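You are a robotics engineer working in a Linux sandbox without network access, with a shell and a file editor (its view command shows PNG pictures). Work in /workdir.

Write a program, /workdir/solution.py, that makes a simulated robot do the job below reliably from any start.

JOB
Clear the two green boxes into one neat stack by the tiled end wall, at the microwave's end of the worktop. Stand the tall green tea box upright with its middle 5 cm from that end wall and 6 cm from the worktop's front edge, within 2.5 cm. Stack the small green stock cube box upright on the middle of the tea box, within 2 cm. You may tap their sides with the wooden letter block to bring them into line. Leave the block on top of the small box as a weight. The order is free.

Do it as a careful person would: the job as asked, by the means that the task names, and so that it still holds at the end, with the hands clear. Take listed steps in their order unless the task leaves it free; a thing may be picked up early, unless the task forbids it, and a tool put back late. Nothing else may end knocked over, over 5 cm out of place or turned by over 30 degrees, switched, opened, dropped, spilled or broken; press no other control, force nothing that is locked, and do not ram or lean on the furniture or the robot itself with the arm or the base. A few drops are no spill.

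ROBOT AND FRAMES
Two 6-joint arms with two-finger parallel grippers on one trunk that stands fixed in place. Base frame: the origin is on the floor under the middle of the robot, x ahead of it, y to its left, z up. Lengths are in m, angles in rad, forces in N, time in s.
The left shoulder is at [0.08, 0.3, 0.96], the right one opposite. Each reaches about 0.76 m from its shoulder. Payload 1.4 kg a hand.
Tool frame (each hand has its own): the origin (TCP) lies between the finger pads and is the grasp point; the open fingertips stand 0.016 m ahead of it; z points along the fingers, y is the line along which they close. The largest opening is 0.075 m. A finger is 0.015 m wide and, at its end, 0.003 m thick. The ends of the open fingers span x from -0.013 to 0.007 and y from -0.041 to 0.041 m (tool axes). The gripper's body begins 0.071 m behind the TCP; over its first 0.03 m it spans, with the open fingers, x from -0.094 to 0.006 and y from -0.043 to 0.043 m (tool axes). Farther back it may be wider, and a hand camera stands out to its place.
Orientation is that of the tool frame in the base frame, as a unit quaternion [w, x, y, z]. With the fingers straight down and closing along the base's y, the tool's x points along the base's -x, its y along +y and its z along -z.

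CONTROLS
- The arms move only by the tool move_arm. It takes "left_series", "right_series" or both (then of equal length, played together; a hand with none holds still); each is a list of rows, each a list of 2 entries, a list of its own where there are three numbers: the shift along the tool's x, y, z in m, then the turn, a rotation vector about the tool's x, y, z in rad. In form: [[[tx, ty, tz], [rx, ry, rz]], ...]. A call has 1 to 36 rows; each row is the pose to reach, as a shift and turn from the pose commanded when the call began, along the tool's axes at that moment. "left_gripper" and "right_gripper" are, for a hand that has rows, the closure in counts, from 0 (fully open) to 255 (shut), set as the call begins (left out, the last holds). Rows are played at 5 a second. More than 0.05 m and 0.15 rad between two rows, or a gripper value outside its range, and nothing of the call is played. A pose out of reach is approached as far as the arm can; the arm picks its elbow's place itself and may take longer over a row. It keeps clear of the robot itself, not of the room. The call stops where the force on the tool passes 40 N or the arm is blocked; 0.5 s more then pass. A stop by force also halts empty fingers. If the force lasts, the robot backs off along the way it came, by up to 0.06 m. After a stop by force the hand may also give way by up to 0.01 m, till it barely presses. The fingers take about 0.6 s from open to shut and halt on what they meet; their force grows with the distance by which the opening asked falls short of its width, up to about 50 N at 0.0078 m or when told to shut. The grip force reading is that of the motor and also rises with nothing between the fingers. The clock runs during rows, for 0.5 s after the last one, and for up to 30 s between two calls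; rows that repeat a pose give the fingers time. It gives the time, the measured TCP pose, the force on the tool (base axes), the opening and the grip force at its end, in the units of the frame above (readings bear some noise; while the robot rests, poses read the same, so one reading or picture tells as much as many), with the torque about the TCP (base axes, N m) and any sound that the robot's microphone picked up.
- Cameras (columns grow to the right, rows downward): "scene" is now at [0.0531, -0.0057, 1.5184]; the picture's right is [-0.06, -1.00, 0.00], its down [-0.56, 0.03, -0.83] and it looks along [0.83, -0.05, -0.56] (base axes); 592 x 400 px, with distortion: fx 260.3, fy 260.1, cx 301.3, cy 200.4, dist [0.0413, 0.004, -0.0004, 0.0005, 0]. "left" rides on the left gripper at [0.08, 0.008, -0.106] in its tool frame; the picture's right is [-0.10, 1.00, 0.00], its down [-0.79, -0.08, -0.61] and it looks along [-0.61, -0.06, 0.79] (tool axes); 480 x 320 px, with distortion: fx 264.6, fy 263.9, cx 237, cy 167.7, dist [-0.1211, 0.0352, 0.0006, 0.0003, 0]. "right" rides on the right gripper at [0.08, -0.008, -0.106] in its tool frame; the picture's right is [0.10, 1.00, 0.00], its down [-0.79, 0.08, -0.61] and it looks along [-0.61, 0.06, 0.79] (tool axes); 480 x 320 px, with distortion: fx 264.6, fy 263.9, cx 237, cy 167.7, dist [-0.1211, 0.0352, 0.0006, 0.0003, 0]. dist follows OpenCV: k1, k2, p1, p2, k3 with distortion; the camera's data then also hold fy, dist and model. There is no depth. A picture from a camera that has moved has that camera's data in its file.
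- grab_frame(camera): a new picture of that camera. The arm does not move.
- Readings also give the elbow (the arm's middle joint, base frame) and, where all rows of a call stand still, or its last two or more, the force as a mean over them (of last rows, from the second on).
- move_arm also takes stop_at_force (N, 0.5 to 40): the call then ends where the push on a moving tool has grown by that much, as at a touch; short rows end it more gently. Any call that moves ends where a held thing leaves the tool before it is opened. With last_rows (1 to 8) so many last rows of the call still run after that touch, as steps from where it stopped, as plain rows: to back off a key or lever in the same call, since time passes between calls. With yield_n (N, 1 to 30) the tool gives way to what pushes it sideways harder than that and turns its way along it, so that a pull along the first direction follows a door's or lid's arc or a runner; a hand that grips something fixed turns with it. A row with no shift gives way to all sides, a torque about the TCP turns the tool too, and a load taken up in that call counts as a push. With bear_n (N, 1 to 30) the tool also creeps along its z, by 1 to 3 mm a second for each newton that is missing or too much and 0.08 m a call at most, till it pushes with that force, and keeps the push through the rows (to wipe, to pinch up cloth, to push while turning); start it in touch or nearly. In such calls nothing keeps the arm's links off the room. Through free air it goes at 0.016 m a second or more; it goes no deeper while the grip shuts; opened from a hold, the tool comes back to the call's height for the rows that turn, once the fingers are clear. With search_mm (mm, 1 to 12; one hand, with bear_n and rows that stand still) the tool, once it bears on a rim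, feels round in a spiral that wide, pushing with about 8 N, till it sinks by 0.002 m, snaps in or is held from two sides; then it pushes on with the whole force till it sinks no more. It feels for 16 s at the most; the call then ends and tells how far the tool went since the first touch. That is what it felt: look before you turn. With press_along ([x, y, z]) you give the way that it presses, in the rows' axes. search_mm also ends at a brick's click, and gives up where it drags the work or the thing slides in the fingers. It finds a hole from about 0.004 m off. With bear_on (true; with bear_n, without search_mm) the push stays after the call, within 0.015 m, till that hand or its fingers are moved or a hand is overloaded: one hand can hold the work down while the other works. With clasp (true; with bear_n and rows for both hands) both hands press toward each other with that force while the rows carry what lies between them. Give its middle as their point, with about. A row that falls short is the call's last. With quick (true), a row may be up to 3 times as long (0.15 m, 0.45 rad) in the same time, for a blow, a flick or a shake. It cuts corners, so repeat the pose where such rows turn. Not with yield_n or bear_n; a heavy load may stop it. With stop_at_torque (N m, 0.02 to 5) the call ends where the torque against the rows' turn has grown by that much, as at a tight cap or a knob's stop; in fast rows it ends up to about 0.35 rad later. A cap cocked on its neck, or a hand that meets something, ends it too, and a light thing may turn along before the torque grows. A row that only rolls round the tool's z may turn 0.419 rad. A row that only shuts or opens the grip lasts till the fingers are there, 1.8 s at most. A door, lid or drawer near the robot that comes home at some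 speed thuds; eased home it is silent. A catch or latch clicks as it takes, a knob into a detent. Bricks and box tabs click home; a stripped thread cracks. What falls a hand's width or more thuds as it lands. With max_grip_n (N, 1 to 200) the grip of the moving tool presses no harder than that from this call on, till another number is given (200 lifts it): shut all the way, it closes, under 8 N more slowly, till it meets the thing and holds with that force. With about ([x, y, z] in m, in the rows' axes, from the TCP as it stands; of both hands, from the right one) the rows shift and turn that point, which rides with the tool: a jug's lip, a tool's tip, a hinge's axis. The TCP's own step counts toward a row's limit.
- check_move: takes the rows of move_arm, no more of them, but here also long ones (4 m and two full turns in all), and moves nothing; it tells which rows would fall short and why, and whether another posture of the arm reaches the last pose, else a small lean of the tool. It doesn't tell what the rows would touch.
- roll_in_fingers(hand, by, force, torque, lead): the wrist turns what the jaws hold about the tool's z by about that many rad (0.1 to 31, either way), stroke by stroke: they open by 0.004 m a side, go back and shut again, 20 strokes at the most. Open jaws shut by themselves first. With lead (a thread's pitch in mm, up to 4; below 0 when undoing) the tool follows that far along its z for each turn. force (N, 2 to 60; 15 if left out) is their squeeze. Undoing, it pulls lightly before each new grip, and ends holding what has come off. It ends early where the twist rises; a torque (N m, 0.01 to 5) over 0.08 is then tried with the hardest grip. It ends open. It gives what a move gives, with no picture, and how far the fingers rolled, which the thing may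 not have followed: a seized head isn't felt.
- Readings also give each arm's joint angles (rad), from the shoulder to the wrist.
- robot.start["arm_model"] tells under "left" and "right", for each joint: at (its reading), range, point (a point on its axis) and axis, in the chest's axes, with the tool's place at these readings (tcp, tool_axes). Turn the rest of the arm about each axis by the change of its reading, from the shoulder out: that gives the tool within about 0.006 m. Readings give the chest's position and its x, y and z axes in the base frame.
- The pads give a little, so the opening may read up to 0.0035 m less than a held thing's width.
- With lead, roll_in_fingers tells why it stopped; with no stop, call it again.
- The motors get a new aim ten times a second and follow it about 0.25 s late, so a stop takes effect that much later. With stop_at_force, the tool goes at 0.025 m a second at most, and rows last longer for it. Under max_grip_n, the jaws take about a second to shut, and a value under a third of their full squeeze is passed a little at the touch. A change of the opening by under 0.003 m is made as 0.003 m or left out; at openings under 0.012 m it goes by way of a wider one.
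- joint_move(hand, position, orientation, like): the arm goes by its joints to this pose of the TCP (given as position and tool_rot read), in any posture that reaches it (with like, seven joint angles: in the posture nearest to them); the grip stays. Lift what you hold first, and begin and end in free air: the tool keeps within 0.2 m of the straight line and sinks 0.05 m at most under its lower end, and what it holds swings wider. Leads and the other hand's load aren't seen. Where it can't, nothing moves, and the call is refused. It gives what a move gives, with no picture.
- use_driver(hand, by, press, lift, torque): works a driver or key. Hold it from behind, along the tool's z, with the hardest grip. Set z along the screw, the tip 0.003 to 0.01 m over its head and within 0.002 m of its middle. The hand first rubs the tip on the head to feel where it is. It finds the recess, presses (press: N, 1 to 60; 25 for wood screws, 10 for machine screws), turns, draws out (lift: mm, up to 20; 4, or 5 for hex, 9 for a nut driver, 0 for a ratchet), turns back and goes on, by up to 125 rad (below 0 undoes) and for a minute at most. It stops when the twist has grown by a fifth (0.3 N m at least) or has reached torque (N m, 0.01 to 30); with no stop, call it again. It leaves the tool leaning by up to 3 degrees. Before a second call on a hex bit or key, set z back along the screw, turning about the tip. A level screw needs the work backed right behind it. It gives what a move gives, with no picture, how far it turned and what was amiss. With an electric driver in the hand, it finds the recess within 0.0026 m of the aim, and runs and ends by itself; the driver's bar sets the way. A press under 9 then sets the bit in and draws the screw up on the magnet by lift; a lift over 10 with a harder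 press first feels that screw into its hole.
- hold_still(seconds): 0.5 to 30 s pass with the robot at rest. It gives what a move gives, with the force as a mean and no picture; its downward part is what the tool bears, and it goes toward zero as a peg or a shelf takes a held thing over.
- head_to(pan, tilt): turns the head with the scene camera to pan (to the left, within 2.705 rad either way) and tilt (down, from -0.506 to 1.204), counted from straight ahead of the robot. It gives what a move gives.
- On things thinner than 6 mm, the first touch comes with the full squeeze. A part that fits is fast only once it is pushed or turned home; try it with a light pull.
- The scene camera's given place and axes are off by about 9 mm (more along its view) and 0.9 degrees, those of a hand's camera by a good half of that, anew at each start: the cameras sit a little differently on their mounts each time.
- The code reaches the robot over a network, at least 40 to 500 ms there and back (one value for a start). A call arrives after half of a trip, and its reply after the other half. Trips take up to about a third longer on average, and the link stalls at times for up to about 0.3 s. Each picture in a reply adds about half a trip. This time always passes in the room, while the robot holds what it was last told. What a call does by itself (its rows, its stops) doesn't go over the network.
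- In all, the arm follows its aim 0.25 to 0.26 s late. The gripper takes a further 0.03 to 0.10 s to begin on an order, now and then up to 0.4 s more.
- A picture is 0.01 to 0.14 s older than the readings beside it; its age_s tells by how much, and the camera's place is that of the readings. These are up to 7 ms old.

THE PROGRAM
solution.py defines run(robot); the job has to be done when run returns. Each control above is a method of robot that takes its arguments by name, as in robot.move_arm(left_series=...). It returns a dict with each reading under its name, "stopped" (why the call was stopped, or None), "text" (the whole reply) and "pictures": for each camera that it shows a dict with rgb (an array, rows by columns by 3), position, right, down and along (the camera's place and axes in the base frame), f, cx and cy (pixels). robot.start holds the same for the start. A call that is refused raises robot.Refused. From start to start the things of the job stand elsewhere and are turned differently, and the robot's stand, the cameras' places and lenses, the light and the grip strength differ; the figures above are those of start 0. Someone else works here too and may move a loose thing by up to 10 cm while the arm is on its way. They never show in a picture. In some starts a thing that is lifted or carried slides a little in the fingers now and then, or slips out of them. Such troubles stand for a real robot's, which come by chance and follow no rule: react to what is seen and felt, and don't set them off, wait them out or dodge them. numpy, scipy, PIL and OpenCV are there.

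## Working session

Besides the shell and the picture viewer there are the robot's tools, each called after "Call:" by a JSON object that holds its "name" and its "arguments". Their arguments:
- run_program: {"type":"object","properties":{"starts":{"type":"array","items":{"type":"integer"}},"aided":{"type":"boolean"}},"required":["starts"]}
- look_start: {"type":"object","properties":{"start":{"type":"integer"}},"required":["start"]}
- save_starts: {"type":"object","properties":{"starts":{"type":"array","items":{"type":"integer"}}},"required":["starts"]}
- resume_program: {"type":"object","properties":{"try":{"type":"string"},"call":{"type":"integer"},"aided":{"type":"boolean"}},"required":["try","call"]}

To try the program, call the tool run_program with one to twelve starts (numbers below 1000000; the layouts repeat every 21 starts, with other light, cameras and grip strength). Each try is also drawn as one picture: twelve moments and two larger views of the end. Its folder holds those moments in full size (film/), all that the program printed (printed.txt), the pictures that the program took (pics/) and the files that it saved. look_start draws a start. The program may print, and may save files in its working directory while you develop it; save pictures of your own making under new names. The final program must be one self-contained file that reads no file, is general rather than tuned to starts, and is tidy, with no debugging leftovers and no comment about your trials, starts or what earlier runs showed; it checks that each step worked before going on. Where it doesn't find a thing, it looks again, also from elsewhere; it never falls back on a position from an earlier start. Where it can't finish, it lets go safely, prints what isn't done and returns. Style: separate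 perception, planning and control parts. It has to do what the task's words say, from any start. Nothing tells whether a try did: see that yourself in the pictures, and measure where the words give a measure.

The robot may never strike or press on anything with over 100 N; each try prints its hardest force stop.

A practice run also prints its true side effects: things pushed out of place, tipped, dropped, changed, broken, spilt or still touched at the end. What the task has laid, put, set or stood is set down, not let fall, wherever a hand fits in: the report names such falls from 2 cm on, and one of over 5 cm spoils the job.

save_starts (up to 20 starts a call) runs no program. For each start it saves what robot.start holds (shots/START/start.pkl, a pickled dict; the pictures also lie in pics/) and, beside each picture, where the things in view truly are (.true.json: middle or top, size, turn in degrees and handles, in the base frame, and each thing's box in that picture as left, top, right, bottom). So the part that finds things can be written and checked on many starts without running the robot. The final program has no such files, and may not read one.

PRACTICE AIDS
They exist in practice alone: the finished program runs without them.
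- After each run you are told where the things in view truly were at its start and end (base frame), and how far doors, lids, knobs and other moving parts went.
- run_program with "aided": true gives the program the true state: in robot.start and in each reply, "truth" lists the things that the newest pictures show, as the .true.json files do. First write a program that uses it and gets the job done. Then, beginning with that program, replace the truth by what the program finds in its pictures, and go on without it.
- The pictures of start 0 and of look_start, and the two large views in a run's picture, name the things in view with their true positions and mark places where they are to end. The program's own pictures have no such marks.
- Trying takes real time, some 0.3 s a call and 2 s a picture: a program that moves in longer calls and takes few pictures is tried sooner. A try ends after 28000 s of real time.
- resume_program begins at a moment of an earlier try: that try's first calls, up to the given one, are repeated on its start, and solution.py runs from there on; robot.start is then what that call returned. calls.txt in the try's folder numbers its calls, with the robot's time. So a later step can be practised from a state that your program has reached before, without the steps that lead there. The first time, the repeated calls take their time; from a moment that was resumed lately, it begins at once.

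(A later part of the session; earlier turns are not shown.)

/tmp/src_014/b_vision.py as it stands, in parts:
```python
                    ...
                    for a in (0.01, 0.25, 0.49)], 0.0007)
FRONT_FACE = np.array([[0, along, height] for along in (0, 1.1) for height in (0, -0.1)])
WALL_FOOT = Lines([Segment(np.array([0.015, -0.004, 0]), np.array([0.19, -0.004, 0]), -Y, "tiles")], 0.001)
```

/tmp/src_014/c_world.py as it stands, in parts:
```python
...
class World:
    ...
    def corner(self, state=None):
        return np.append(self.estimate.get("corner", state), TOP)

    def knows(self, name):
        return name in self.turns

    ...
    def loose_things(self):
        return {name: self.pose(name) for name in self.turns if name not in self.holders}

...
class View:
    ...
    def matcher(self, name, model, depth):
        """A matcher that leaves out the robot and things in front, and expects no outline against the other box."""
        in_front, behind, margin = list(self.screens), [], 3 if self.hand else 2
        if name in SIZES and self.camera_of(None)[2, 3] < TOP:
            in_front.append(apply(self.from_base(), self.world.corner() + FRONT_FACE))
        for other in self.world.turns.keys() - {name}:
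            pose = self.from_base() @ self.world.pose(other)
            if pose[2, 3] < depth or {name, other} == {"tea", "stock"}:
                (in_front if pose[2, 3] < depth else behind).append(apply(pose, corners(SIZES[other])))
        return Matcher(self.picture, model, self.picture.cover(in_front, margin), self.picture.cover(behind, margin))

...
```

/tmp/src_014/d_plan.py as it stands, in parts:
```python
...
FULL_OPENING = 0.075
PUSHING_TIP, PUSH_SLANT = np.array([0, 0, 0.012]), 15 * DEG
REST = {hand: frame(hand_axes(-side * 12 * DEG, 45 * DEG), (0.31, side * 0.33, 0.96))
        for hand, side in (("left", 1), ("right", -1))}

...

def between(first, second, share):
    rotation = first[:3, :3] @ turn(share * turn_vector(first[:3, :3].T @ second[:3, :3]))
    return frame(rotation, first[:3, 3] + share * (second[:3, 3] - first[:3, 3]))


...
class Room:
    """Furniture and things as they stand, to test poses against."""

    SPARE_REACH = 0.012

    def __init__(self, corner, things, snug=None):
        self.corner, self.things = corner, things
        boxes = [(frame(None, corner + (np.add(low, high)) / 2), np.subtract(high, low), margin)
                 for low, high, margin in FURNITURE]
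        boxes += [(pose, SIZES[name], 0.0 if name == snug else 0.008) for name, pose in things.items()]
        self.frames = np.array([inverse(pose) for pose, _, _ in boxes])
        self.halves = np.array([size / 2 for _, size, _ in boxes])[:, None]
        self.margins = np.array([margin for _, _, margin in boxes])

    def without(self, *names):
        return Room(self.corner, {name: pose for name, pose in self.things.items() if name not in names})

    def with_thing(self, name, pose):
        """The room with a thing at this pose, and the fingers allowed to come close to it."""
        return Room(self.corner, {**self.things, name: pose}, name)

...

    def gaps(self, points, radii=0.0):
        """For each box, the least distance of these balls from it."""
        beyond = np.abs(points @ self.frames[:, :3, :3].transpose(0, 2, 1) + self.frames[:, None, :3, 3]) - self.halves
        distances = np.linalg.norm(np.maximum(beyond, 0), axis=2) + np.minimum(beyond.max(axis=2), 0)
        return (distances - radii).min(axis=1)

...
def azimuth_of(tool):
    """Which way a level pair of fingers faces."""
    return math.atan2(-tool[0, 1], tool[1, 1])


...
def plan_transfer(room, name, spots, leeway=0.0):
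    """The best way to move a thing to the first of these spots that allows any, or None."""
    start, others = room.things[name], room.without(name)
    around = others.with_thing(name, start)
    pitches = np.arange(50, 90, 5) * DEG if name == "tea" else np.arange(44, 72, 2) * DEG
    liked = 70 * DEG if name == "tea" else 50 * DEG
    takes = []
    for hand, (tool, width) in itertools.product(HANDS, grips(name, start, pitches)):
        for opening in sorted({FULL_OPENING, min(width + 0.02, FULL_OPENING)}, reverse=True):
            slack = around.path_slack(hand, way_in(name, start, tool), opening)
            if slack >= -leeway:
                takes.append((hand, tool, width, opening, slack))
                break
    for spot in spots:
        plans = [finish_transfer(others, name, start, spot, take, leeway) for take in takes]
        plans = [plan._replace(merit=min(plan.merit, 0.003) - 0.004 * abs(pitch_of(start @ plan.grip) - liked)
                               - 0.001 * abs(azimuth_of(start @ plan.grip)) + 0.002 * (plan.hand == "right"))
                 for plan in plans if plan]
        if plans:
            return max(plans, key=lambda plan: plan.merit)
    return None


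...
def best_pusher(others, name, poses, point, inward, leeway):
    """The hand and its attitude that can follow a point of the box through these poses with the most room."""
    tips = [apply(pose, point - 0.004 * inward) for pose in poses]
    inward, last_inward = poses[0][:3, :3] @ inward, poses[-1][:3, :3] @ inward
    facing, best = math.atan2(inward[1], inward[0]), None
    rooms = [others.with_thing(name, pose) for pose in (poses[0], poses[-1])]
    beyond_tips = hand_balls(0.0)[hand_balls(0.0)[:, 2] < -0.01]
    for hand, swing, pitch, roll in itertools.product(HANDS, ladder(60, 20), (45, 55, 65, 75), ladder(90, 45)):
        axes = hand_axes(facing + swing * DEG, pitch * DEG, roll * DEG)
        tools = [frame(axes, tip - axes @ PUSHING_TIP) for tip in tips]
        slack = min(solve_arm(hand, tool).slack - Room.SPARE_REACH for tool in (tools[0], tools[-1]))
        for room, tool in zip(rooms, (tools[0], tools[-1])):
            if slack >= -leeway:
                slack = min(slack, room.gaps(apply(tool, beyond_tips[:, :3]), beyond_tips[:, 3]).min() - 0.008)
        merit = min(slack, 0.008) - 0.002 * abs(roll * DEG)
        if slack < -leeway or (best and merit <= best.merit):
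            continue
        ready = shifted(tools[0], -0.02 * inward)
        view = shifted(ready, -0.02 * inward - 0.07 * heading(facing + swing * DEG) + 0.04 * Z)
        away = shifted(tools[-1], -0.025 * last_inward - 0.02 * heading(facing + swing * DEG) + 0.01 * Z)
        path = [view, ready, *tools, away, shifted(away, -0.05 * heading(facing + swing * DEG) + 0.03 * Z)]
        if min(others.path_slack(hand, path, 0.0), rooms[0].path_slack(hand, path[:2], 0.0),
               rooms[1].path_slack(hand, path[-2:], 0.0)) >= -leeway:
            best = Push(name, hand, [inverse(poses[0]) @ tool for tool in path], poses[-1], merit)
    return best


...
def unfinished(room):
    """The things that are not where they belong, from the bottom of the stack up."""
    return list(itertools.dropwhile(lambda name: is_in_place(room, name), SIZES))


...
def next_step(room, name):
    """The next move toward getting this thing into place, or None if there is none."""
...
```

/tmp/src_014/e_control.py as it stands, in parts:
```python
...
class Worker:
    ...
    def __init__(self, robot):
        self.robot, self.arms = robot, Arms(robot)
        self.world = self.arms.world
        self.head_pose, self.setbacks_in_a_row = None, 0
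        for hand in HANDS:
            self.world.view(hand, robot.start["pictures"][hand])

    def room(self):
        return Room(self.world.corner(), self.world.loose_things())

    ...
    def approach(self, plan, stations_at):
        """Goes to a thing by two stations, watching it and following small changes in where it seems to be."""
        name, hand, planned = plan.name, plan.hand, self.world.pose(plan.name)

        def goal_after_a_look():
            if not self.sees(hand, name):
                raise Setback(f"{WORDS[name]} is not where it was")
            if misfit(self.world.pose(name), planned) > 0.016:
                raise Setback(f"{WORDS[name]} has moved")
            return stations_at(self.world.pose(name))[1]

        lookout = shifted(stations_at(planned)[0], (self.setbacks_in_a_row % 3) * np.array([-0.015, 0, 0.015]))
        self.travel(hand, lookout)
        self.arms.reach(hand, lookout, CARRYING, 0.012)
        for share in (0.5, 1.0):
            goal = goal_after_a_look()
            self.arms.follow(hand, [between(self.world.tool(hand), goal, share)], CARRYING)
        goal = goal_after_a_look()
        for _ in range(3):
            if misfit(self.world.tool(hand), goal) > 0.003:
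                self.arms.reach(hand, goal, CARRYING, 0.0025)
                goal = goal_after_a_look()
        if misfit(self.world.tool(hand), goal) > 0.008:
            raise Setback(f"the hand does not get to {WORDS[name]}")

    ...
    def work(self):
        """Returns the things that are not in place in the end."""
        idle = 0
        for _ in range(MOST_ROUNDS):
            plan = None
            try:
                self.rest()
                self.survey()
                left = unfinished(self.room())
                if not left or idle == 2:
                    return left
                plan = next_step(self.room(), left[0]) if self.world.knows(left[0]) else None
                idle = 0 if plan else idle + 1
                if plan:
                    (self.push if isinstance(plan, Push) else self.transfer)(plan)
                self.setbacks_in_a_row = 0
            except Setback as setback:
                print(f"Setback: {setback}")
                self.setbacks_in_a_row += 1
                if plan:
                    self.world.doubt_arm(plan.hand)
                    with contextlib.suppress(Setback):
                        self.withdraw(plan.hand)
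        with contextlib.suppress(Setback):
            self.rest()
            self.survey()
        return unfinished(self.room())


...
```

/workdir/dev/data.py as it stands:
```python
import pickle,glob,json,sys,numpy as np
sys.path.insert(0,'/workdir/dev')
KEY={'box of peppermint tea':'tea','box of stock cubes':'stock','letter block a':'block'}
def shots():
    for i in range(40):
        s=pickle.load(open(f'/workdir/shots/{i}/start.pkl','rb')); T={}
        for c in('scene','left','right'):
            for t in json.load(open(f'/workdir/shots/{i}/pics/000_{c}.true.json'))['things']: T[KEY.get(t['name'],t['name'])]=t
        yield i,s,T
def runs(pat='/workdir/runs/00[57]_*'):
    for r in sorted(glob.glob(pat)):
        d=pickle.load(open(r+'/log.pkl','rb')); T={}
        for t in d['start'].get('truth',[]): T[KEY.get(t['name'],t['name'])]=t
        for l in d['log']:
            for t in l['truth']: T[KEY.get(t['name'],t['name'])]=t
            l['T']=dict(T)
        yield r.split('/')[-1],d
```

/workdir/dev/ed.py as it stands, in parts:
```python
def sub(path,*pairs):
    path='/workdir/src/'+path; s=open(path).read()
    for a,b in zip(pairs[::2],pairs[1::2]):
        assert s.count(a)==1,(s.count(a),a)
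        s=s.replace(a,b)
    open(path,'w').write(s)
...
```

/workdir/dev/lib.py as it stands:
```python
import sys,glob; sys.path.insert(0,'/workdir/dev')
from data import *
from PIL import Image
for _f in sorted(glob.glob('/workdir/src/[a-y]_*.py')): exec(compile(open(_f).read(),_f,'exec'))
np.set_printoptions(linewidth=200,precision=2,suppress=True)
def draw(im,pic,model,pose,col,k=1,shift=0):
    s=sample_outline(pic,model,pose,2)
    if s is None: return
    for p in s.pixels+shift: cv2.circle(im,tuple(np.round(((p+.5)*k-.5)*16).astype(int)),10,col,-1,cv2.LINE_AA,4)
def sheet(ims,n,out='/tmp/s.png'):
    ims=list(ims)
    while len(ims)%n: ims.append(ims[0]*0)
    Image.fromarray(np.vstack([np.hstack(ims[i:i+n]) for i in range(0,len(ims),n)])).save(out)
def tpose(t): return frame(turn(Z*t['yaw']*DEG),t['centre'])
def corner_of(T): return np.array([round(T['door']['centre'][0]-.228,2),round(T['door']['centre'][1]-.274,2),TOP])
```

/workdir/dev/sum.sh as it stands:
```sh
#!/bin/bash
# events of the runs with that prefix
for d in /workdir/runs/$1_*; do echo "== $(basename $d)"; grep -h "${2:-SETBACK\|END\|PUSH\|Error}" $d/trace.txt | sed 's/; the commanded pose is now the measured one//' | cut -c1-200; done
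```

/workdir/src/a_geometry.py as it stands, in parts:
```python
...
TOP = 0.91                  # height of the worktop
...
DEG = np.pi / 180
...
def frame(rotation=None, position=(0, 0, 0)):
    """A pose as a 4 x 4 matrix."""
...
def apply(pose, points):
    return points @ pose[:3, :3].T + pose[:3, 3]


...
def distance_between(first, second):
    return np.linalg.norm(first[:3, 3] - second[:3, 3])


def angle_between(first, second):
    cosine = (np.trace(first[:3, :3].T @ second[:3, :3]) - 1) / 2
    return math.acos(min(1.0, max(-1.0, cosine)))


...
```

```bash
cd /workdir && dev/sum.sh 015 | grep -v "^==.*xx" | cut -c1-150; grep -n "SETBACK" runs/015_start57/trace.txt | head -3; awk 'NR>=72 && NR<=175' runs/015_start57/trace.txt | grep -v "withdraw\|survey\|grip\|310 " | cut -c1-170; cat dev/vb.py | head -40
```

```text
== 015_start52
209 286.5 END te[583 -483 975] y-15 t0 st[579 -484 1070] y166 t0 bl[577 -484 1120] y-11 t0 cpu 20
== 015_start53
 10  13.4 SETBACK the stock cube box is not where it was | te[627 21 975] y170 t0 st[607 -396 940] y-179 t0 bl[596 -184 930] y-57 t0
114 152.8 SETBACK the tea box has slid in the fingers | te[583 -484 976] y165 t1 st[677 -287 940] y-179 t0 bl[679 -172 930] y-89 t0
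223 294.0 END te[584 -484 975] y165 t0 st[581 -487 1070] y165 t0 bl[574 -485 1120] y-102 t0 cpu 20
== 015_start54
  8  11.2 SETBACK the stock cube box is not where it was | te[626 7 975] y-87 t0 st[576 -332 940] y179 t0 bl[562 -107 930] y-74 t0
 65  80.4 PUSH tea left to [637 -37] yaw 123 | te[626 7 975] y-87 t0 st[633 -298 940] y-179 t0 bl[631 -174 930] y-89 t0
240 295.6 END te[535 -485 975] y-16 t0 st[533 -486 1070] y166 t0 bl[532 -485 1120] y-102 t0 cpu 22
== 015_start55
 56  80.6 PUSH tea left to [616 23] yaw 117 | te[620 52 975] y-83 t0 st[631 -296 940] y-179 t0 bl[630 -182 930] y91 t0
232 330.8 END te[537 -487 975] y-15 t0 st[535 -487 1070] y166 t0 bl[532 -488 1120] y77 t0 cpu 21
== 015_start56
 60  87.4 PUSH tea left to [679 76] yaw 130 | te[666 125 975] y-90 t0 st[670 -288 940] y-180 t0 bl[680 -178 930] y-90 t0
250 354.7 END te[583 -482 975] y-15 t0 st[582 -483 1070] y165 t0 bl[578 -482 1120] y-103 t0 cpu 23
== 015_start57
 61  73.8 PUSH tea left to [632 -51] yaw 125 | te[636 4 975] y87 t0 st[681 -296 940] y-179 t0 bl[687 -173 930] y-89 t0
 69  82.5 SETBACK the tea box is not where it was | te[636 4 975] y87 t0 st[681 -296 940] y-179 t0 bl[687 -173 930] y-89 t0
 73  92.0 PUSH tea left to [632 -53] yaw 126 | te[636 4 975] y87 t0 st[681 -296 940] y-179 t0 bl[687 -173 930] y-89 t0
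 81 100.7 SETBACK the tea box is not where it was | te[636 4 975] y87 t0 st[681 -296 940] y-179 t0 bl[687 -173 930] y-89 t0
 85 110.1 PUSH tea left to [633 -53] yaw 126 | te[636 4 975] y87 t0 st[681 -296 940] y-179 t0 bl[687 -173 930] y-89 t0
 93 119.2 SETBACK the tea box is not where it was | te[636 4 975] y87 t0 st[681 -296 940] y-179 t0 bl[687 -173 930] y-89 t0
 97 128.8 PUSH tea left to [633 -54] yaw 126 | te[636 4 975] y87 t0 st[681 -296 940] y-179 t0 bl[687 -173 930] y-89 t0
105 138.0 SETBACK the tea box is not where it was | te[636 4 975] y87 t0 st[681 -296 940] y-179 t0 bl[687 -173 930] y-89 t0
109 147.2 PUSH tea left to [634 -54] yaw 127 | te[636 4 975] y87 t0 st[681 -296 940] y-179 t0 bl[687 -173 930] y-89 t0
117 156.1 SETBACK the tea box is not where it was | te[636 4 975] y87 t0 st[681 -296 940] y-179 t0 bl[687 -173 930] y-89 t0
121 165.4 PUSH tea left to [634 -54] yaw 127 | te[636 4 975] y87 t0 st[681 -296 940] y-179 t0 bl[687 -173 930] y-89 t0
308 391.1 END te[584 -481 975] y164 t0 st[581 -479 1070] y166 t0 bl[580 -478 1120] y-102 t0 cpu 30
== 015_start58
 34  50.5 PUSH tea left to [660 75] yaw 130 | te[659 116 975] y100 t0 st[684 -277 940] y-180 t0 bl[664 -171 930] y-1 t0
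219 314.1 END te[584 -481 975] y165 t0 st[581 -483 1070] y166 t0 bl[577 -485 1120] y-12 t0 cpu 20
== 015_start59
 19  24.6 SETBACK the stock cube box is not where it was | te[670 70 975] y-99 t0 st[562 -257 940] y178 t0 bl[625 -214 930] y67 t0
 79 101.3 PUSH tea left to [679 -17] yaw 141 | te[670 70 975] y-99 t0 st[681 -325 940] y180 t0 bl[677 -176 930] y89 t0
245 311.0 SETBACK the letter block has slid in the fingers | te[585 -484 975] y-16 t0 st[583 -488 1070] y164 t0 bl[591 -194 940] y88 t1
298 376.4 END te[585 -484 975] y-16 t0 st[584 -488 1070] y164 t0 bl[576 -488 1120] y76 t0 cpu 27
== 015_start60
 23  34.3 SETBACK the stock cube box has slid in the fingers | te[597 -14 975] y8 t0 st[611 -308 940] y180 t0 bl[564 -123 930] y2 t0
205 294.9 END te[537 -486 975] y-14 t0 st[535 -485 1070] y167 t0 bl[534 -483 1120] y-9 t0 cpu 19
== 015_start61
 20  28.5 SETBACK the stock cube box has slid in the fingers | te[632 55 975] y-86 t0 st[558 -353 940] y-180 t0 bl[595 -81 930] y51 t0
 82 116.3 PUSH tea left to [655 -6] yaw 132 | te[632 55 975] y-86 t0 st[680 -287 940] y-179 t0 bl[679 -175 930] y1 t0
 85 122.8 SETBACK the tea box has moved | te[632 55 975] y-86 t0 st[680 -287 940] y-179 t0 bl[679 -175 930] y1 t0
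 89 132.0 PUSH tea left to [646 9] yaw 123 | te[632 55 975] y-86 t0 st[680 -287 940] y-179 t0 bl[679 -175 930] y1 t0
279 388.7 END te[584 -480 975] y-15 t0 st[582 -481 1070] y165 t0 bl[581 -481 1120] y-12 t0 cpu 27
== 015_start62
 38  46.4 SETBACK the letter block is not where it was | te[615 82 975] y-2 t0 st[672 -282 940] y-177 t0 bl[645 -211 930] y-55 t0
239 287.4 END te[588 -485 975] y-15 t0 st[585 -482 1070] y165 t0 bl[585 -481 1120] y-103 t0 cpu 31
== 015_start63
 56  96.7 PUSH tea left to [636 24] yaw 120 | te[638 79 975] y-100 t0 st[672 -291 940] y-179 t0 bl[682 -174 930] y-89 t0
238 401.2 END te[584 -485 975] y-14 t0 st[582 -486 1070] y166 t0 bl[578 -488 1120] y-101 t0 cpu 21
84: 69  82.5 SETBACK the tea box is not where it was | te[636 4 975] y87 t0 st[681 -296 940] y-179 t0 bl[687 -173 930] y-89 t0
100: 81 100.7 SETBACK the tea box is not where it was | te[636 4 975] y87 t0 st[681 -296 940] y-179 t0 bl[687 -173 930] y-89 t0
116: 93 119.2 SETBACK the tea box is not where it was | te[636 4 975] y87 t0 st[681 -296 940] y-179 t0 bl[687 -173 930] y-89 t0
 61  73.8   look#22 scene ['tea', 'stock', 'block'] -> block,edge,stock,tea,wall | cor[-5 -0] te[-4 4 -0] -2 st[0 1 -0] 0 bl[-2 2 0] 1
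 61  73.8 PUSH tea left to [632 -51] yaw 125 | te[636 4 975] y87 t0 st[681 -296 940] y-179 t0 bl[687 -173 930] y-89 t0
 63  79.3     move l [552 137 981] err [1 -1 4] [0 -0 0] lead [2 -1 -2] F [-4 0 1]
 64  79.3   look#23 left ['tea'] -> tea | cor[-4 -1] te[-4 3 -0] -2 st[1 0 -0] 0 bl[-2 1 0] 1
 65  80.9     move l [579 111 961] err [0 -3 2] [-0 -0 -1] lead [2 -1 1] F [-5 2 1]
 66  80.9   look#24 left ['tea'] -> block,tea | cor[-4 -1] te[-4 2 -0] -2 st[1 -0 -0] 0 bl[-2 1 0] 1
 67  82.5     move l [608 76 941] err [-0 -2 3] [-0 -0 -1] lead [2 -2 -1] F [-5 3 1]
 68  82.5   look#25 left ['tea'] -> block | cor[-4 -1] te[-4 2 -0] -2 st[1 0 -0] 0 bl[-2 1 0] 1
 69  82.5   look#26 left ['tea'] ->  | cor[-4 -1] te[-4 2 -0] -2 st[1 0 -0] 0 bl[-2 1 0] 1
 69  82.5 SETBACK the tea box is not where it was | te[636 4 975] y87 t0 st[681 -296 940] y-179 t0 bl[687 -173 930] y-89 t0
 70  87.1     move l [550 114 1005] err [3 1 1] [-0 0 1] lead [-3 1 5] F [5 -2 -0]
 73  92.0   look#27 scene ['tea', 'stock', 'block'] -> block,edge,stock,tea,wall | cor[-4 -1] te[-4 2 -0] -1 st[1 0 -0] 0 bl[-2 1 0] 1
 73  92.0 PUSH tea left to [632 -53] yaw 126 | te[636 4 975] y87 t0 st[681 -296 940] y-179 t0 bl[687 -173 930] y-89 t0
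 75  97.6     move l [536 135 996] err [3 -1 0] [0 -0 0] lead [0 -2 2] F [-4 2 0]
 76  97.6   look#28 left ['tea'] -> tea | cor[-4 -1] te[-4 2 -0] -1 st[1 0 -0] 0 bl[-2 1 0] 1
 77  99.2     move l [573 105 969] err [-0 -3 1] [-0 -0 -1] lead [2 -1 1] F [-4 1 0]
 78  99.2   look#29 left ['tea'] -> tea | cor[-4 -1] te[-4 2 -0] -1 st[1 -0 -0] 0 bl[-2 1 0] 1
 79 100.7     move l [607 75 941] err [-1 -2 5] [-0 -0 -1] lead [3 -1 -3] F [-5 1 1]
 80 100.7   look#30 left ['tea'] -> block | cor[-4 -1] te[-4 2 -0] -0 st[1 0 -0] 0 bl[-2 1 0] 1
 81 100.7   look#31 left ['tea'] ->  | cor[-4 -1] te[-4 2 -0] -0 st[1 0 -0] 0 bl[-2 1 0] 1
 81 100.7 SETBACK the tea box is not where it was | te[636 4 975] y87 t0 st[681 -296 940] y-179 t0 bl[687 -173 930] y-89 t0
 82 105.3     move l [548 112 1005] err [1 2 -1] [-0 0 1] lead [-1 2 7] F [4 -2 0]
 85 110.1   look#32 scene ['tea', 'stock', 'block'] -> block,edge,stock,tea,wall | cor[-4 -1] te[-4 2 -0] -1 st[1 0 -0] 0 bl[-2 1 0] 1
 85 110.1 PUSH tea left to [633 -53] yaw 126 | te[636 4 975] y87 t0 st[681 -296 940] y-179 t0 bl[687 -173 930] y-89 t0
 87 115.7     move l [521 134 1011] err [2 0 4] [0 0 0] lead [0 -3 -1] F [-5 1 1]
 88 115.7   look#33 left ['tea'] -> tea | cor[-4 -1] te[-4 2 -0] -1 st[1 0 -0] 0 bl[-2 1 0] 1
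 89 117.5     move l [565 105 978] err [-2 -3 4] [-0 -1 -1] lead [4 -1 -1] F [-4 2 0]
 90 117.5   look#34 left ['tea'] -> tea | cor[-4 -1] te[-4 1 -0] -0 st[1 -0 -0] 0 bl[-2 1 0] 1
 91 119.2     move l [606 74 941] err [2 -1 5] [-1 -1 -1] lead [0 -3 -3] F [-5 2 1]
 92 119.2   look#35 left ['tea'] -> block | cor[-4 -1] te[-4 1 -0] -0 st[1 0 -0] 0 bl[-2 1 0] 1
 93 119.2   look#36 left ['tea'] -> block | cor[-4 -1] te[-4 1 -0] -0 st[1 0 -0] 0 bl[-2 1 0] 1
 93 119.2 SETBACK the tea box is not where it was | te[636 4 975] y87 t0 st[681 -296 940] y-179 t0 bl[687 -173 930] y-89 t0
 94 124.0     move l [550 113 1005] err [2 3 0] [-0 0 1] lead [-2 1 6] F [5 -3 1]
 97 128.8   look#37 scene ['tea', 'stock', 'block'] -> block,edge,stock,tea,wall | cor[-4 -1] te[-4 1 -0] -1 st[1 0 -0] 0 bl[-2 1 0] 1
 97 128.8 PUSH tea left to [633 -54] yaw 126 | te[636 4 975] y87 t0 st[681 -296 940] y-179 t0 bl[687 -173 930] y-89 t0
 99 134.8     move l [551 134 981] err [-0 -0 1] [0 -0 0] lead [3 -2 1] F [-4 2 0]
100 134.8   look#38 left ['tea'] -> tea | cor[-4 -1] te[-4 1 -0] -0 st[1 0 -0] 0 bl[-3 1 0] 1
101 136.4     move l [578 104 961] err [-2 -2 2] [-0 0 -1] lead [3 -2 0] F [-4 2 0]
102 136.4   look#39 left ['tea'] -> block,tea | cor[-4 -1] te[-3 1 -0] 0 st[1 0 -0] 0 bl[-3 1 0] 1
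103 138.0     move l [606 74 941] err [-2 -2 4] [-0 -1 -1] lead [4 -2 -1] F [-5 2 1]
104 138.0   look#40 left ['tea'] ->  | cor[-4 -1] te[-3 1 -0] 0 st[1 0 -0] 0 bl[-3 1 0] 1
105 138.0   look#41 left ['tea'] ->  | cor[-4 -1] te[-3 1 -0] 0 st[1 0 -0] 0 bl[-3 1 0] 1
105 138.0 SETBACK the tea box is not where it was | te[636 4 975] y87 t0 st[681 -296 940] y-179 t0 bl[687 -173 930] y-89 t0
106 142.4     move l [546 110 1005] err [2 1 2] [-0 0 1] lead [-2 3 4] F [4 -2 0]
109 147.2   look#42 scene ['tea', 'stock', 'block'] -> block,edge,stock,tea,wall | cor[-4 -1] te[-4 1 -0] -0 st[2 0 -0] 0 bl[-3 1 0] 1
109 147.2 PUSH tea left to [634 -54] yaw 127 | te[636 4 975] y87 t0 st[681 -296 940] y-179 t0 bl[687 -173 930] y-89 t0
111 152.8     move l [553 153 996] err [-1 -0 2] [0 -0 0] lead [4 -1 -1] F [-5 1 -1]
112 152.8   look#43 left ['tea'] -> block,tea | cor[-4 -1] te[-4 1 -0] -0 st[2 0 -0] 0 bl[-3 1 0] 1
113 154.5     move l [583 112 972] err [-4 -3 4] [-1 -0 -1] lead [6 0 -2] F [-6 1 1]
114 154.5   look#44 left ['tea'] -> block,tea | cor[-4 -1] te[-3 1 -0] -0 st[2 0 -0] 0 bl[-3 1 1] 1
115 156.1     move l [610 77 941] err [-3 -2 2] [-0 -0 -1] lead [4 -1 -2] F [-4 1 1]
116 156.1   look#45 left ['tea'] ->  | cor[-4 -1] te[-3 1 -0] -0 st[2 0 -0] 0 bl[-3 1 1] 1
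117 156.1   look#46 left ['tea'] ->  | cor[-4 -1] te[-3 1 -0] -0 st[2 0 -0] 0 bl[-3 1 1] 1
117 156.1 SETBACK the tea box is not where it was | te[636 4 975] y87 t0 st[681 -296 940] y-179 t0 bl[687 -173 930] y-89 t0
118 160.6     move l [566 132 1005] err [3 -1 -2] [0 0 1] lead [-3 3 7] F [5 -1 -0]
121 165.4   look#47 scene ['tea', 'stock', 'block'] -> block,edge,stock,tea,wall | cor[-3 -0] te[-3 1 -0] -0 st[2 0 -0] 0 bl[-3 1 1] 0
121 165.4 PUSH tea left to [634 -54] yaw 127 | te[636 4 975] y87 t0 st[681 -296 940] y-179 t0 bl[687 -173 930] y-89 t0
123 171.1     move l [520 132 1013] err [0 3 -0] [0 -0 0] lead [3 -5 2] F [-4 1 -1]
124 171.1   look#48 left ['tea'] -> tea | cor[-3 -0] te[-3 1 -0] -0 st[2 0 -0] 0 bl[-3 1 1] 0
125 172.9     move l [564 104 978] err [-1 -3 1] [-0 -1 -1] lead [3 -2 1] F [-5 2 1]
126 172.9   look#49 left ['tea'] -> block,tea | cor[-3 -0] te[-3 1 -0] -0 st[2 0 -0] 0 bl[-3 1 1] 0
127 174.7     move l [607 73 943] err [-1 -2 2] [-0 -1 -1] lead [3 -2 -1] F [-6 2 0]
128 174.7   look#50 left ['tea'] -> block,tea | cor[-3 -0] te[-3 1 -0] -0 st[2 0 -0] 0 bl[-3 1 1] 0
129 181.6     move l [585 -27 943] err [-1 -2 4] [-0 -0 -1] lead [1 -2 -5] F [-5 3 -0]
130 183.5     move l [512 31 983] err [3 1 4] [0 -0 1] lead [-3 3 -1] F [4 -2 -0]
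133 189.4   look#51 scene ['stock', 'block', 'tea'] -> block,edge,stock,tea,wall | cor[-3 -0] te[-4 0 -0] -0 st[2 0 -0] 0 bl[-3 1 1] 0
133 189.4 TRANSFER tea left az-55 p70 to [587 10 975] m2 | te[647 -55 975] y125 t0 st[681 -296 940] y-179 t0 bl[687 -173 930] y-89 t0
135 194.7     move l [575 44 1049] err [1 -1 0] [1 -1 1] lead [-1 -1 -2] F [-8 3 -3]
136 194.7   look#52 left ['tea'] -> stock,tea,wall | cor[-3 -0] te[-3 -0 -0] -0 st[2 -0 -0] 0 bl[-3 0 0] 0
137 196.5     move l [591 20 1036] err [2 3 -2] [0 0 0] lead [-2 -3 0] F [10 -3 4]
138 196.5   look#53 left ['tea'] -> stock,tea,wall | cor[-3 0] te[-3 -0 0] 0 st[2 0 -0] 0 bl[-3 1 0] 0
139 198.2     move l [606 -1 1024] err [1 1 4] [-0 -0 1] lead [-1 -3 -10] F [6 -2 2]
import sys; sys.path.insert(0,'/workdir/dev')
from rp import *
import lib
def verbose(run,i):
    l=looks(run)[i]; w=world_of(l); v=w.view(l['cam'],l['data']); a=overlay(v,l['data']['rgb'].copy(),1)
    F=lib.fit_outlines
    def f(e,t): r=F(e,t); print('  fit',[(x.name,x.shift) for x in t],'sur %.0f'%r.surprise,{k:round(s,2) for k,s in r.support.items()}); return r
    lib.fit_outlines=f; print(run,i,v.learn(l['acts'][0][1])); lib.fit_outlines=F
    return [a,overlay(v,l['data']['rgb'].copy(),1)]
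if __name__=='__main__':
    A=sys.argv[1:]; sheet(sum([verbose(A[k],int(A[k+1])) for k in range(0,len(A),2)],[]),2)
```

```bash
cd /workdir && python dev/vb.py 015_start57 25 015_start57 40 015_start57 50; cat dev/rp.py
```

```text
  fit [('tea', array([2, 2]))] sur 1 {'tea': np.float64(0.68)}
  fit [('tea', array([-1,  4]))] sur 1 {'tea': np.float64(0.68)}
  fit [('tea', array([2, 2]))] sur 1 {'tea': np.float64(0.68)}
  fit [('block', array([ 0, -2]))] sur 3 {'block': np.float64(1.0)}
  fit [('block', array([-1, -2]))] sur 3 {'block': np.float64(1.0)}
  fit [('block', array([ 0, -1]))] sur 3 {'block': np.float64(1.0)}
  fit [('tea', array([2, 2])), ('block', array([-1, -2]))] sur 3 {'tea': np.float64(0.68), 'block': np.float64(1.0)}
  fit [('tea', array([2, 2])), ('block', array([-1, -2]))] sur 2 {'tea': np.float64(0.68), 'block': np.float64(0.63)}
  fit [('block', array([-1, -2]))] sur 2 {'block': np.float64(0.63)}
015_start57 25 {'block'}
  fit [('tea', array([0, 1]))] sur 1 {'tea': np.float64(0.69)}
  fit [('tea', array([0, 1]))] sur 1 {'tea': np.float64(0.69)}
  fit [('tea', array([0, 1]))] sur 1 {'tea': np.float64(0.69)}
015_start57 40 set()
  fit [('tea', array([-2,  2]))] sur 1 {'tea': np.float64(0.98)}
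  fit [('stock', array([-2, -6]))] sur inf {'stock': 0}
  fit [('stock', array([-1, -5]))] sur inf {'stock': 0}
  fit [('tea', array([-2,  2])), ('stock', array([-2, -6])), ('block', array([ 0, -1]))] sur 16 {'tea': np.float64(0.98), 'stock': 0, 'block': np.float64(0.88)}
  fit [('tea', array([-2,  2])), ('block', array([ 0, -1]))] sur 2 {'tea': np.float64(0.98), 'block': np.float64(0.88)}
015_start57 50 {'tea', 'block'}
from lib import *
import copy
def looks(run): return pickle.load(open(glob.glob('/workdir/runs/'+run)[0]+'/looks.pkl','rb'))
def world_of(l):
    w=World.__new__(World); d=copy.deepcopy(l['state']); e=Estimate(); e.__dict__.update(d.pop('estimate')); w.__dict__.update(d); w.estimate=e; return w
def overlay(v,rgb,k=1,mask=None):
    im=cv2.resize(rgb,None,fx=k,fy=k,interpolation=cv2.INTER_CUBIC)
    if mask is not None:
        m=cv2.resize(mask,None,fx=k,fy=k,interpolation=cv2.INTER_NEAREST); cs,_=cv2.findContours(m,cv2.RETR_LIST,cv2.CHAIN_APPROX_NONE); cv2.drawContours(im,cs,-1,(0,255,255),1)
    for n in ['edge','wall']+list(v.world.turns):
        m,_,po=v.subject(n); draw(im,v.picture,m,po(None),(255,0,255),k)
    return im
def probe(v,name,leeway=.012):
    F=World.FOUND; World.FOUND=-9; sc=[]; S=Matcher.search
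    def s(self,*a): r=S(self,*a); sc.append(r); return r
    Matcher.search=s; t=v.track(name,leeway); Matcher.search=S; World.FOUND=F
    if t is None: return name+': no track'
    f=fit_outlines(v.estimate,[t]); return '%s: score %.2f shift %s support %.2f surprise %.0f'%(name,sc[0].score,t.shift,f.support[name],f.surprise)
def crop(im,v,name,k,half=60):
    c=v.picture.project(v.subject(name)[2](None)[None,:3,3])[0]; c=np.clip(c,half,(v.picture.width-half,v.picture.height-half)).astype(int)
    return im[(c[1]-half)*k:(c[1]+half)*k,(c[0]-half)*k:(c[0]+half)*k]
```

View /tmp/s.png

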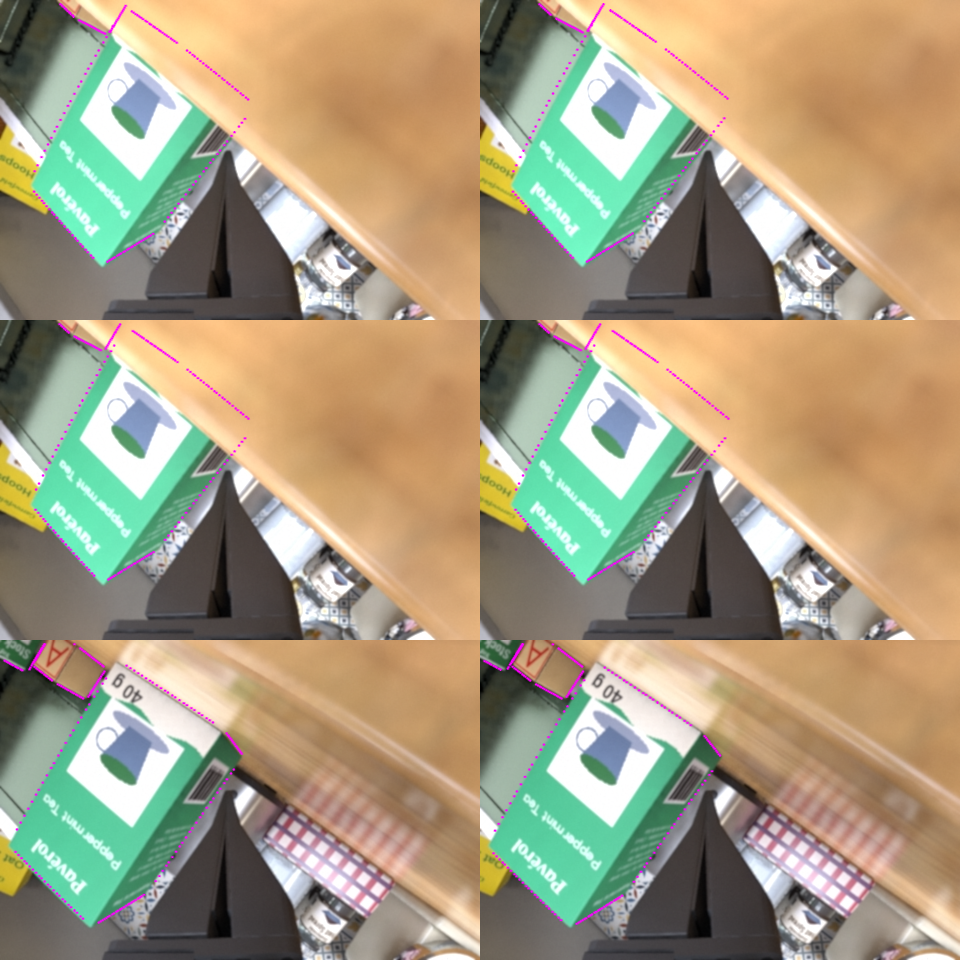

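```bash
cd /workdir && cat dev/t_plan.py dev/ed.py; cat dev/lib.py | head -30; grep -h "SETBACK.*sli" runs/01[0-5]_*/trace.txt | cut -c1-160 | awk '{$1="";$2="";print}' | tail -40
```

```text
from lib import *
import time
def simulate(corner,things,verbose=True):
    out=[]; t0=time.time()
    for k in range(14):
        room=Room(corner,dict(things)); todo=unfinished(room)
        if not todo: return True,out,time.time()-t0
        p=next_step(room,todo[0])
        if p is None: return False,out+['STUCK '+todo[0]],time.time()-t0
        P=things[p.name]
        if isinstance(p,Push):
            a=P@p.path[2]; things[p.name]=p.outcome; z=a[:3,2]
            out.append('PUSH %s az%.0f p%.0f yz%.1f turn%.0f d%s m%.0f'%(p.hand[0],math.atan2(z[1],z[0])/DEG,math.acos(-z[2])/DEG,a[2,1],turn_vector(p.outcome@inverse(P))[2]/DEG,((p.outcome-P)[:2,3]*100).round(),p.merit*1e3))
        else:
            t=P@p.grip; things[p.name]=resting(p.name,p.route[-1],p.route[-1][2,3]-half_height(p.name,p.route[-1]))
            out.append('%s %s az%.0f p%.0f>%s r%d m%.0f'%(p.name[:2],p.hand[0],azimuth_of(t)/DEG,pitch_of(t)/DEG,((p.route[-1][:2,3]-corner[:2])*100).round().astype(int),len(p.route),p.merit*1e3)+(' a%.0f'%((p.route[-3]-p.route[-1])[0,3]*1e3) if p.is_final and p.name!='tea' else ''))
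    return False,out+['LOOP'],time.time()-t0
def layouts():
    L={}
    for i,s,T in shots(): L.setdefault(i%21,{}).update(T)
    return L
if __name__=='__main__':
    for i,T in layouts().items():
        th={n:tpose(T[n]) for n in SIZES if n in T}
        if 'stock' not in th: th['stock']=frame(None,corner_of(T)+[.06,.15,.03])
        ok,out,t=simulate(corner_of(T),th); print(i,ok,'%.0fs'%t,' | '.join(o for o in out if '>[16' not in o),flush=True)
def sub(path,*pairs):
    path='/workdir/src/'+path; s=open(path).read()
    for a,b in zip(pairs[::2],pairs[1::2]):
        assert s.count(a)==1,(s.count(a),a)
        s=s.replace(a,b)
    open(path,'w').write(s)
def cut(path,start,end,new):
    path='/workdir/src/'+path; s=open(path).read()
    assert s.count(start)==1,(s.count(start),start)
    a=s.index(start); b=s.index(end,a) if end else len(s)
    open(path,'w').write(s[:a]+new+s[b:])
import sys,glob; sys.path.insert(0,'/workdir/dev')
from data import *
from PIL import Image
for _f in sorted(glob.glob('/workdir/src/[a-y]_*.py')): exec(compile(open(_f).read(),_f,'exec'))
np.set_printoptions(linewidth=200,precision=2,suppress=True)
def draw(im,pic,model,pose,col,k=1,shift=0):
    s=sample_outline(pic,model,pose,2)
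    if s is None: return
    for p in s.pixels+shift: cv2.circle(im,tuple(np.round(((p+.5)*k-.5)*16).astype(int)),10,col,-1,cv2.LINE_AA,4)
def sheet(ims,n,out='/tmp/s.png'):
    ims=list(ims)
    while len(ims)%n: ims.append(ims[0]*0)
    Image.fromarray(np.vstack([np.hstack(ims[i:i+n]) for i in range(0,len(ims),n)])).save(out)
def tpose(t): return frame(turn(Z*t['yaw']*DEG),t['centre'])
def corner_of(T): return np.array([round(T['door']['centre'][0]-.228,2),round(T['door']['centre'][1]-.274,2),TOP])
  SETBACK the tea box has slid in the fingers | te[573 37 980] y166 t3 st[686 -284 940] y-180 t0 bl[683 -170 930] y89 t0
  SETBACK the tea box has slid in the fingers | te[682 28 986] y132 t1 st[686 -294 940] y-179 t0 bl[686 -174 930] y-179 t0
  SETBACK the tea box has slid in the fingers | te[678 29 986] y132 t1 st[686 -294 940] y-179 t0 bl[686 -174 930] y-179 t0
  SETBACK the tea box has slid in the fingers | te[620 15 989] y-57 t1 st[632 -241 940] y-180 t0 bl[629 -118 930] y-89 t0
  SETBACK the tea box has slid in the fingers | te[536 -25 993] y-2 t0 st[632 -241 940] y-180 t0 bl[629 -118 930] y-89 t0
  SETBACK the tea box has slid in the fingers | te[536 -436 982] y-14 t1 st[632 -241 940] y-180 t0 bl[629 -118 930] y-89 t0
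  SETBACK the letter block has slid in the fingers | te[585 -482 975] y165 t0 st[582 -486 1070] y166 t0 bl[599 -191 930] y91 t1
  SETBACK the letter block has slid in the fingers | te[585 -477 975] y-16 t0 st[578 -473 1070] y168 t0 bl[591 -147 948] y1 t0
  SETBACK the letter block has slid in the fingers | te[585 -477 975] y-16 t0 st[578 -473 1070] y168 t0 bl[589 -149 945] y1 t0
  SETBACK the letter block has slid in the fingers | te[585 -477 975] y-16 t0 st[578 -473 1070] y168 t0 bl[590 -149 945] y1 t0
  SETBACK the tea box has slid in the fingers | te[581 -483 975] y164 t0 st[683 -285 940] y-179 t0 bl[685 -174 930] y-89 t0
  SETBACK the letter block has slid in the fingers | te[586 -484 975] y-14 t0 st[585 -483 1070] y167 t0 bl[597 -191 932] y-89 t7
  SETBACK the letter block has slid in the fingers | te[582 -486 975] y-14 t0 st[579 -485 1070] y166 t0 bl[606 -199 930] y1 t1
  SETBACK the stock cube box has slid in the fingers | te[632 55 975] y-86 t0 st[677 -299 940] y174 t1 bl[595 -81 930] y51 t0
  SETBACK the letter block has slid in the fingers | te[632 55 975] y-86 t0 st[678 -299 940] y173 t0 bl[678 -153 930] y-1 t0
  SETBACK the letter block has slid in the fingers | te[608 115 975] y9 t0 st[617 -224 940] y172 t0 bl[634 -120 930] y-90 t1
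  SETBACK the tea box has slid in the fingers | te[592 6 975] y179 t0 st[673 -281 940] y-179 t0 bl[677 -175 930] y-180 t0
  SETBACK the tea box has slid in the fingers | te[599 93 975] y-179 t0 st[636 -302 940] y179 t0 bl[632 -173 930] y90 t0
  SETBACK the letter block has slid in the fingers | te[534 -485 975] y165 t0 st[532 -486 1070] y166 t0 bl[578 -364 931] y74 t0
  SETBACK the tea box has slid in the fingers | te[583 -484 976] y165 t1 st[677 -287 940] y-179 t0 bl[679 -172 930] y-89 t0
  SETBACK the letter block has slid in the fingers | te[585 -484 975] y-16 t0 st[583 -488 1070] y164 t0 bl[591 -194 940] y88 t1
  SETBACK the stock cube box has slid in the fingers | te[597 -14 975] y8 t0 st[611 -308 940] y180 t0 bl[564 -123 930] y2 t0
  SETBACK the stock cube box has slid in the fingers | te[632 55 975] y-86 t0 st[558 -353 940] y-180 t0 bl[595 -81 930] y51 t0
```

```bash
cd /workdir && python dev/t_plan.py > /tmp/plan_before.txt; python - <<'E'
import sys; sys.path.insert(0,'dev')
from ed import *
sub('c_world.py',
"self.camera_of(None)[2, 3] < TOP:","self.camera_of(None)[2, 3] < TOP + FRONT_FACE[:, 2].max():")
sub('b_vision.py',"for height in (0, -0.1)])","for height in (0.008, -0.1)])")
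sub('d_plan.py',
"PUSHING_TIP, PUSH_SLANT = np.array([0, 0, 0.012]), 15 * DEG\n",
"PUSHING_TIP, PUSH_SLANT = np.array([0, 0, 0.012]), 15 * DEG\nHAND_CAMERA = np.array([0.08, 0, -0.106])\n",
'''    """Furniture and things as they stand, to test poses against."""

    SPARE_REACH = 0.012

    def __init__(self, corner, things, snug=None):
        self.corner, self.things = corner, things
''','''    """Furniture and things as they stand, and the tool poses that have just failed, to test poses against."""

    SPARE_REACH = 0.012

    def __init__(self, corner, things, failed=(), snug=None):
        self.corner, self.things, self.failed = corner, things, failed
''',
"for name, pose in self.things.items() if name not in names})","for name, pose in self.things.items() if name not in names}, self.failed)",
"Room(self.corner, {**self.things, name: pose}, name)","Room(self.corner, {**self.things, name: pose}, self.failed, name)",
'''    def gaps(self, points, radii=0.0):''','''    def distrust(self, tool):
        """What a plan loses in merit if it meets its thing with this pose, and the like has failed more than once."""
        alike = sum(distance_between(tool, other) < 0.025 and angle_between(tool, other) < 7 * DEG
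                    for other in self.failed)
        return 0.01 * max(0, alike - 1)

    def gaps(self, points, radii=0.0):''',
'''                               - 0.001 * abs(azimuth_of(start @ plan.grip)) + 0.002 * (plan.hand == "right"))''',
'''                               - 0.001 * abs(azimuth_of(start @ plan.grip)) + 0.002 * (plan.hand == "right")
                               - room.distrust(start @ plan.grip))''',
'''        merit = min(slack, 0.008) - 0.002 * abs(roll * DEG)
''','''        blindness = max(0.0, TOP + 0.03 - apply(tools[0], HAND_CAMERA)[2])
        merit = min(slack, 0.008) - 0.002 * abs(roll * DEG) - 0.3 * blindness - others.distrust(tools[0])
''',
'''def between(first, second, share):''','''def first_touch(plan):
    """The tool pose at which a plan meets its thing, in that thing's frame."""
    return plan.path[2] if isinstance(plan, Push) else plan.grip


def between(first, second, share):''')
sub('e_control.py',
"self.head_pose, self.setbacks_in_a_row = None, 0","self.head_pose, self.failed = None, []",
"Room(self.world.corner(), self.world.loose_things())","Room(self.world.corner(), self.world.loose_things(), tuple(self.failed))",
"(self.setbacks_in_a_row % 3)","len(self.failed) % 3",
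'''                left = unfinished(self.room())
                if not left or idle == 2:
                    return left
                plan = next_step(self.room(), left[0]) if self.world.knows(left[0]) else None
''','''                room = self.room()
                left = unfinished(room)
                if not left or idle == 2:
                    return left
                plan = next_step(room, left[0]) if left[0] in room.things else None
''',
"                self.setbacks_in_a_row = 0\n","                self.failed.clear()\n",
'''                self.setbacks_in_a_row += 1
                if plan:
''','''                if plan:
                    self.failed.append(room.things[plan.name] @ first_touch(plan))
''')
E
sed -i 's/a\[2,1\],turn_vector/a[2,1]*0+apply(a,np.array([.08,0,-.106]))[2]*100-91,turn_vector/; s/yz%.1f/cam%.0f/' dev/t_plan.py
python dev/t_plan.py > /tmp/plan_after.txt; grep PUSH /tmp/plan_before.txt | cut -c1-130; echo; grep PUSH /tmp/plan_after.txt | cut -c1-130; grep -c True /tmp/plan_after.txt; python dev/vb.py 015_start57 25 015_start57 40
```

```text
0 True 2s PUSH l az-40 p75 yz-0.7 turn40 d[-1. -6.] m6 | te l az-60 p70>[ 7 55] r3 m2 | te r az-0 p75>[6 6] r3 m5 | st r az0 p54>[
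5 True 2s PUSH l az-42 p65 yz-0.6 turn30 d[ 1. -4.] m6 | te l az-52 p70>[ 7 55] r3 m2 | te r az-0 p75>[6 6] r3 m5 | st r az0 p54>[
6 True 1s PUSH l az-45 p65 yz-0.6 turn20 d[ 0. -3.] m6 | te l az-65 p70>[ 7 47] r3 m2 | te r az-0 p75>[6 6] r3 m5 | st r az0 p54>[
7 True 2s PUSH l az-46 p65 yz-0.6 turn30 d[ 0. -4.] m6 | te l az-56 p70>[ 7 55] r3 m2 | te r az-0 p75>[6 6] r3 m5 | st r az0 p54>[
8 True 2s PUSH l az-51 p65 yz-0.6 turn30 d[-0. -4.] m6 | te l az-61 p70>[ 7 55] r3 m2 | te r az-0 p75>[6 6] r3 m5 | st r az0 p54>[
12 True 1s PUSH l az-67 p65 yz-0.9 turn30 d[ 0. -4.] m5 | te l az-57 p70>[ 7 55] r3 m2 | te r az-0 p75>[6 6] r3 m5 | st r az0 p54>
13 True 1s PUSH l az-23 p65 yz-0.6 turn20 d[ 0. -3.] m5 | te l az-63 p70>[ 7 55] r3 m2 | te r az-0 p75>[6 6] r3 m5 | st r az0 p54>
14 True 2s PUSH l az-30 p65 yz-0.6 turn40 d[ 1. -6.] m5 | te l az-50 p70>[ 7 55] r3 m2 | te r az0 p75>[6 6] r3 m5 | st r az-0 p54>
15 True 2s PUSH l az-53 p75 yz-0.7 turn40 d[ 0. -6.] m6 | te l az-53 p70>[ 7 55] r3 m2 | te r az0 p75>[6 6] r3 m5 | st r az0 p54>[
16 True 2s PUSH l az-40 p65 yz-0.6 turn30 d[ 1. -4.] m6 | te l az-50 p70>[ 7 55] r3 m2 | te r az0 p75>[6 6] r3 m5 | st r az0 p54>[
17 True 2s PUSH l az-39 p65 yz0.9 turn60 d[ 1. -9.] m2 | te l az-39 p70>[ 7 55] r3 m2 | te r az-0 p75>[6 6] r3 m5 | st r az0 p54>[
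19 True 2s PUSH l az-46 p65 yz-0.6 turn30 d[ 0. -4.] m6 | te l az-56 p70>[ 7 55] r3 m2 | te r az-0 p75>[6 6] r3 m5 | st r az0 p54>

0 True 2s PUSH l az-60 p65 cam8 turn40 d[-1. -6.] m4 | te l az-60 p70>[ 7 55] r3 m2 | te r az-0 p75>[6 6] r3 m5 | st r az0 p54>[6 
5 True 2s PUSH l az-42 p65 cam3 turn30 d[ 1. -4.] m5 | te l az-52 p70>[ 7 55] r3 m2 | te r az-0 p75>[6 6] r3 m5 | st r az0 p54>[6 
6 True 1s PUSH l az-45 p65 cam3 turn20 d[ 0. -3.] m5 | te l az-65 p70>[ 7 47] r3 m2 | te r az-0 p75>[6 6] r3 m5 | st r az0 p54>[6 
7 True 2s PUSH l az-46 p65 cam3 turn30 d[ 0. -4.] m5 | te l az-56 p70>[ 7 55] r3 m2 | te r az-0 p75>[6 6] r3 m5 | st r az0 p54>[6 
8 True 2s PUSH l az-51 p65 cam3 turn30 d[-0. -4.] m5 | te l az-61 p70>[ 7 55] r3 m2 | te r az-0 p75>[6 6] r3 m5 | st r az0 p54>[6 
12 True 1s PUSH l az-67 p65 cam8 turn30 d[ 0. -4.] m5 | te l az-57 p70>[ 7 55] r3 m2 | te r az-0 p75>[6 6] r3 m5 | st r az0 p54>[6
13 True 1s PUSH l az-63 p55 cam10 turn20 d[ 0. -3.] m5 | te l az-63 p70>[ 7 55] r3 m2 | te r az-0 p75>[6 6] r3 m5 | st r az0 p54>[
14 True 2s PUSH l az-50 p65 cam8 turn40 d[ 1. -6.] m4 | te l az-50 p70>[ 7 55] r3 m2 | te r az0 p75>[6 6] r3 m5 | st r az-0 p54>[6
15 True 2s PUSH l az-53 p65 cam8 turn40 d[ 0. -6.] m4 | te l az-53 p70>[ 7 55] r3 m2 | te r az0 p75>[6 6] r3 m5 | st r az0 p54>[6 
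16 True 2s PUSH l az-40 p65 cam3 turn30 d[ 1. -4.] m5 | te l az-50 p70>[ 7 55] r3 m2 | te r az0 p75>[6 6] r3 m5 | st r az0 p54>[6 
17 True 2s PUSH l az-39 p65 cam8 turn60 d[ 1. -9.] m2 | te l az-39 p70>[ 7 55] r3 m2 | te r az-0 p75>[6 6] r3 m5 | st r az0 p54>[6
19 True 2s PUSH l az-46 p65 cam3 turn30 d[ 0. -4.] m5 | te l az-56 p70>[ 7 55] r3 m2 | te r az-0 p75>[6 6] r3 m5 | st r az0 p54>[6
21
  fit [('tea', array([2, 2]))] sur 1 {'tea': np.float64(0.68)}
  fit [('tea', array([-1,  4]))] sur 1 {'tea': np.float64(0.68)}
  fit [('tea', array([2, 2]))] sur 1 {'tea': np.float64(0.68)}
  fit [('block', array([ 0, -2]))] sur 3 {'block': np.float64(1.0)}
  fit [('block', array([-1, -2]))] sur 3 {'block': np.float64(1.0)}
  fit [('block', array([ 0, -1]))] sur 3 {'block': np.float64(1.0)}
  fit [('tea', array([2, 2])), ('block', array([-1, -2]))] sur 3 {'tea': np.float64(0.68), 'block': np.float64(1.0)}
  fit [('tea', array([2, 2])), ('block', array([-1, -2]))] sur 2 {'tea': np.float64(0.68), 'block': np.float64(0.63)}
  fit [('block', array([-1, -2]))] sur 2 {'block': np.float64(0.63)}
015_start57 25 {'block'}
  fit [('tea', array([0, 1]))] sur 1 {'tea': np.float64(0.69)}
  fit [('tea', array([0, 1]))] sur 1 {'tea': np.float64(0.69)}
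  fit [('tea', array([0, 1]))] sur 1 {'tea': np.float64(0.69)}
015_start57 40 set()
```

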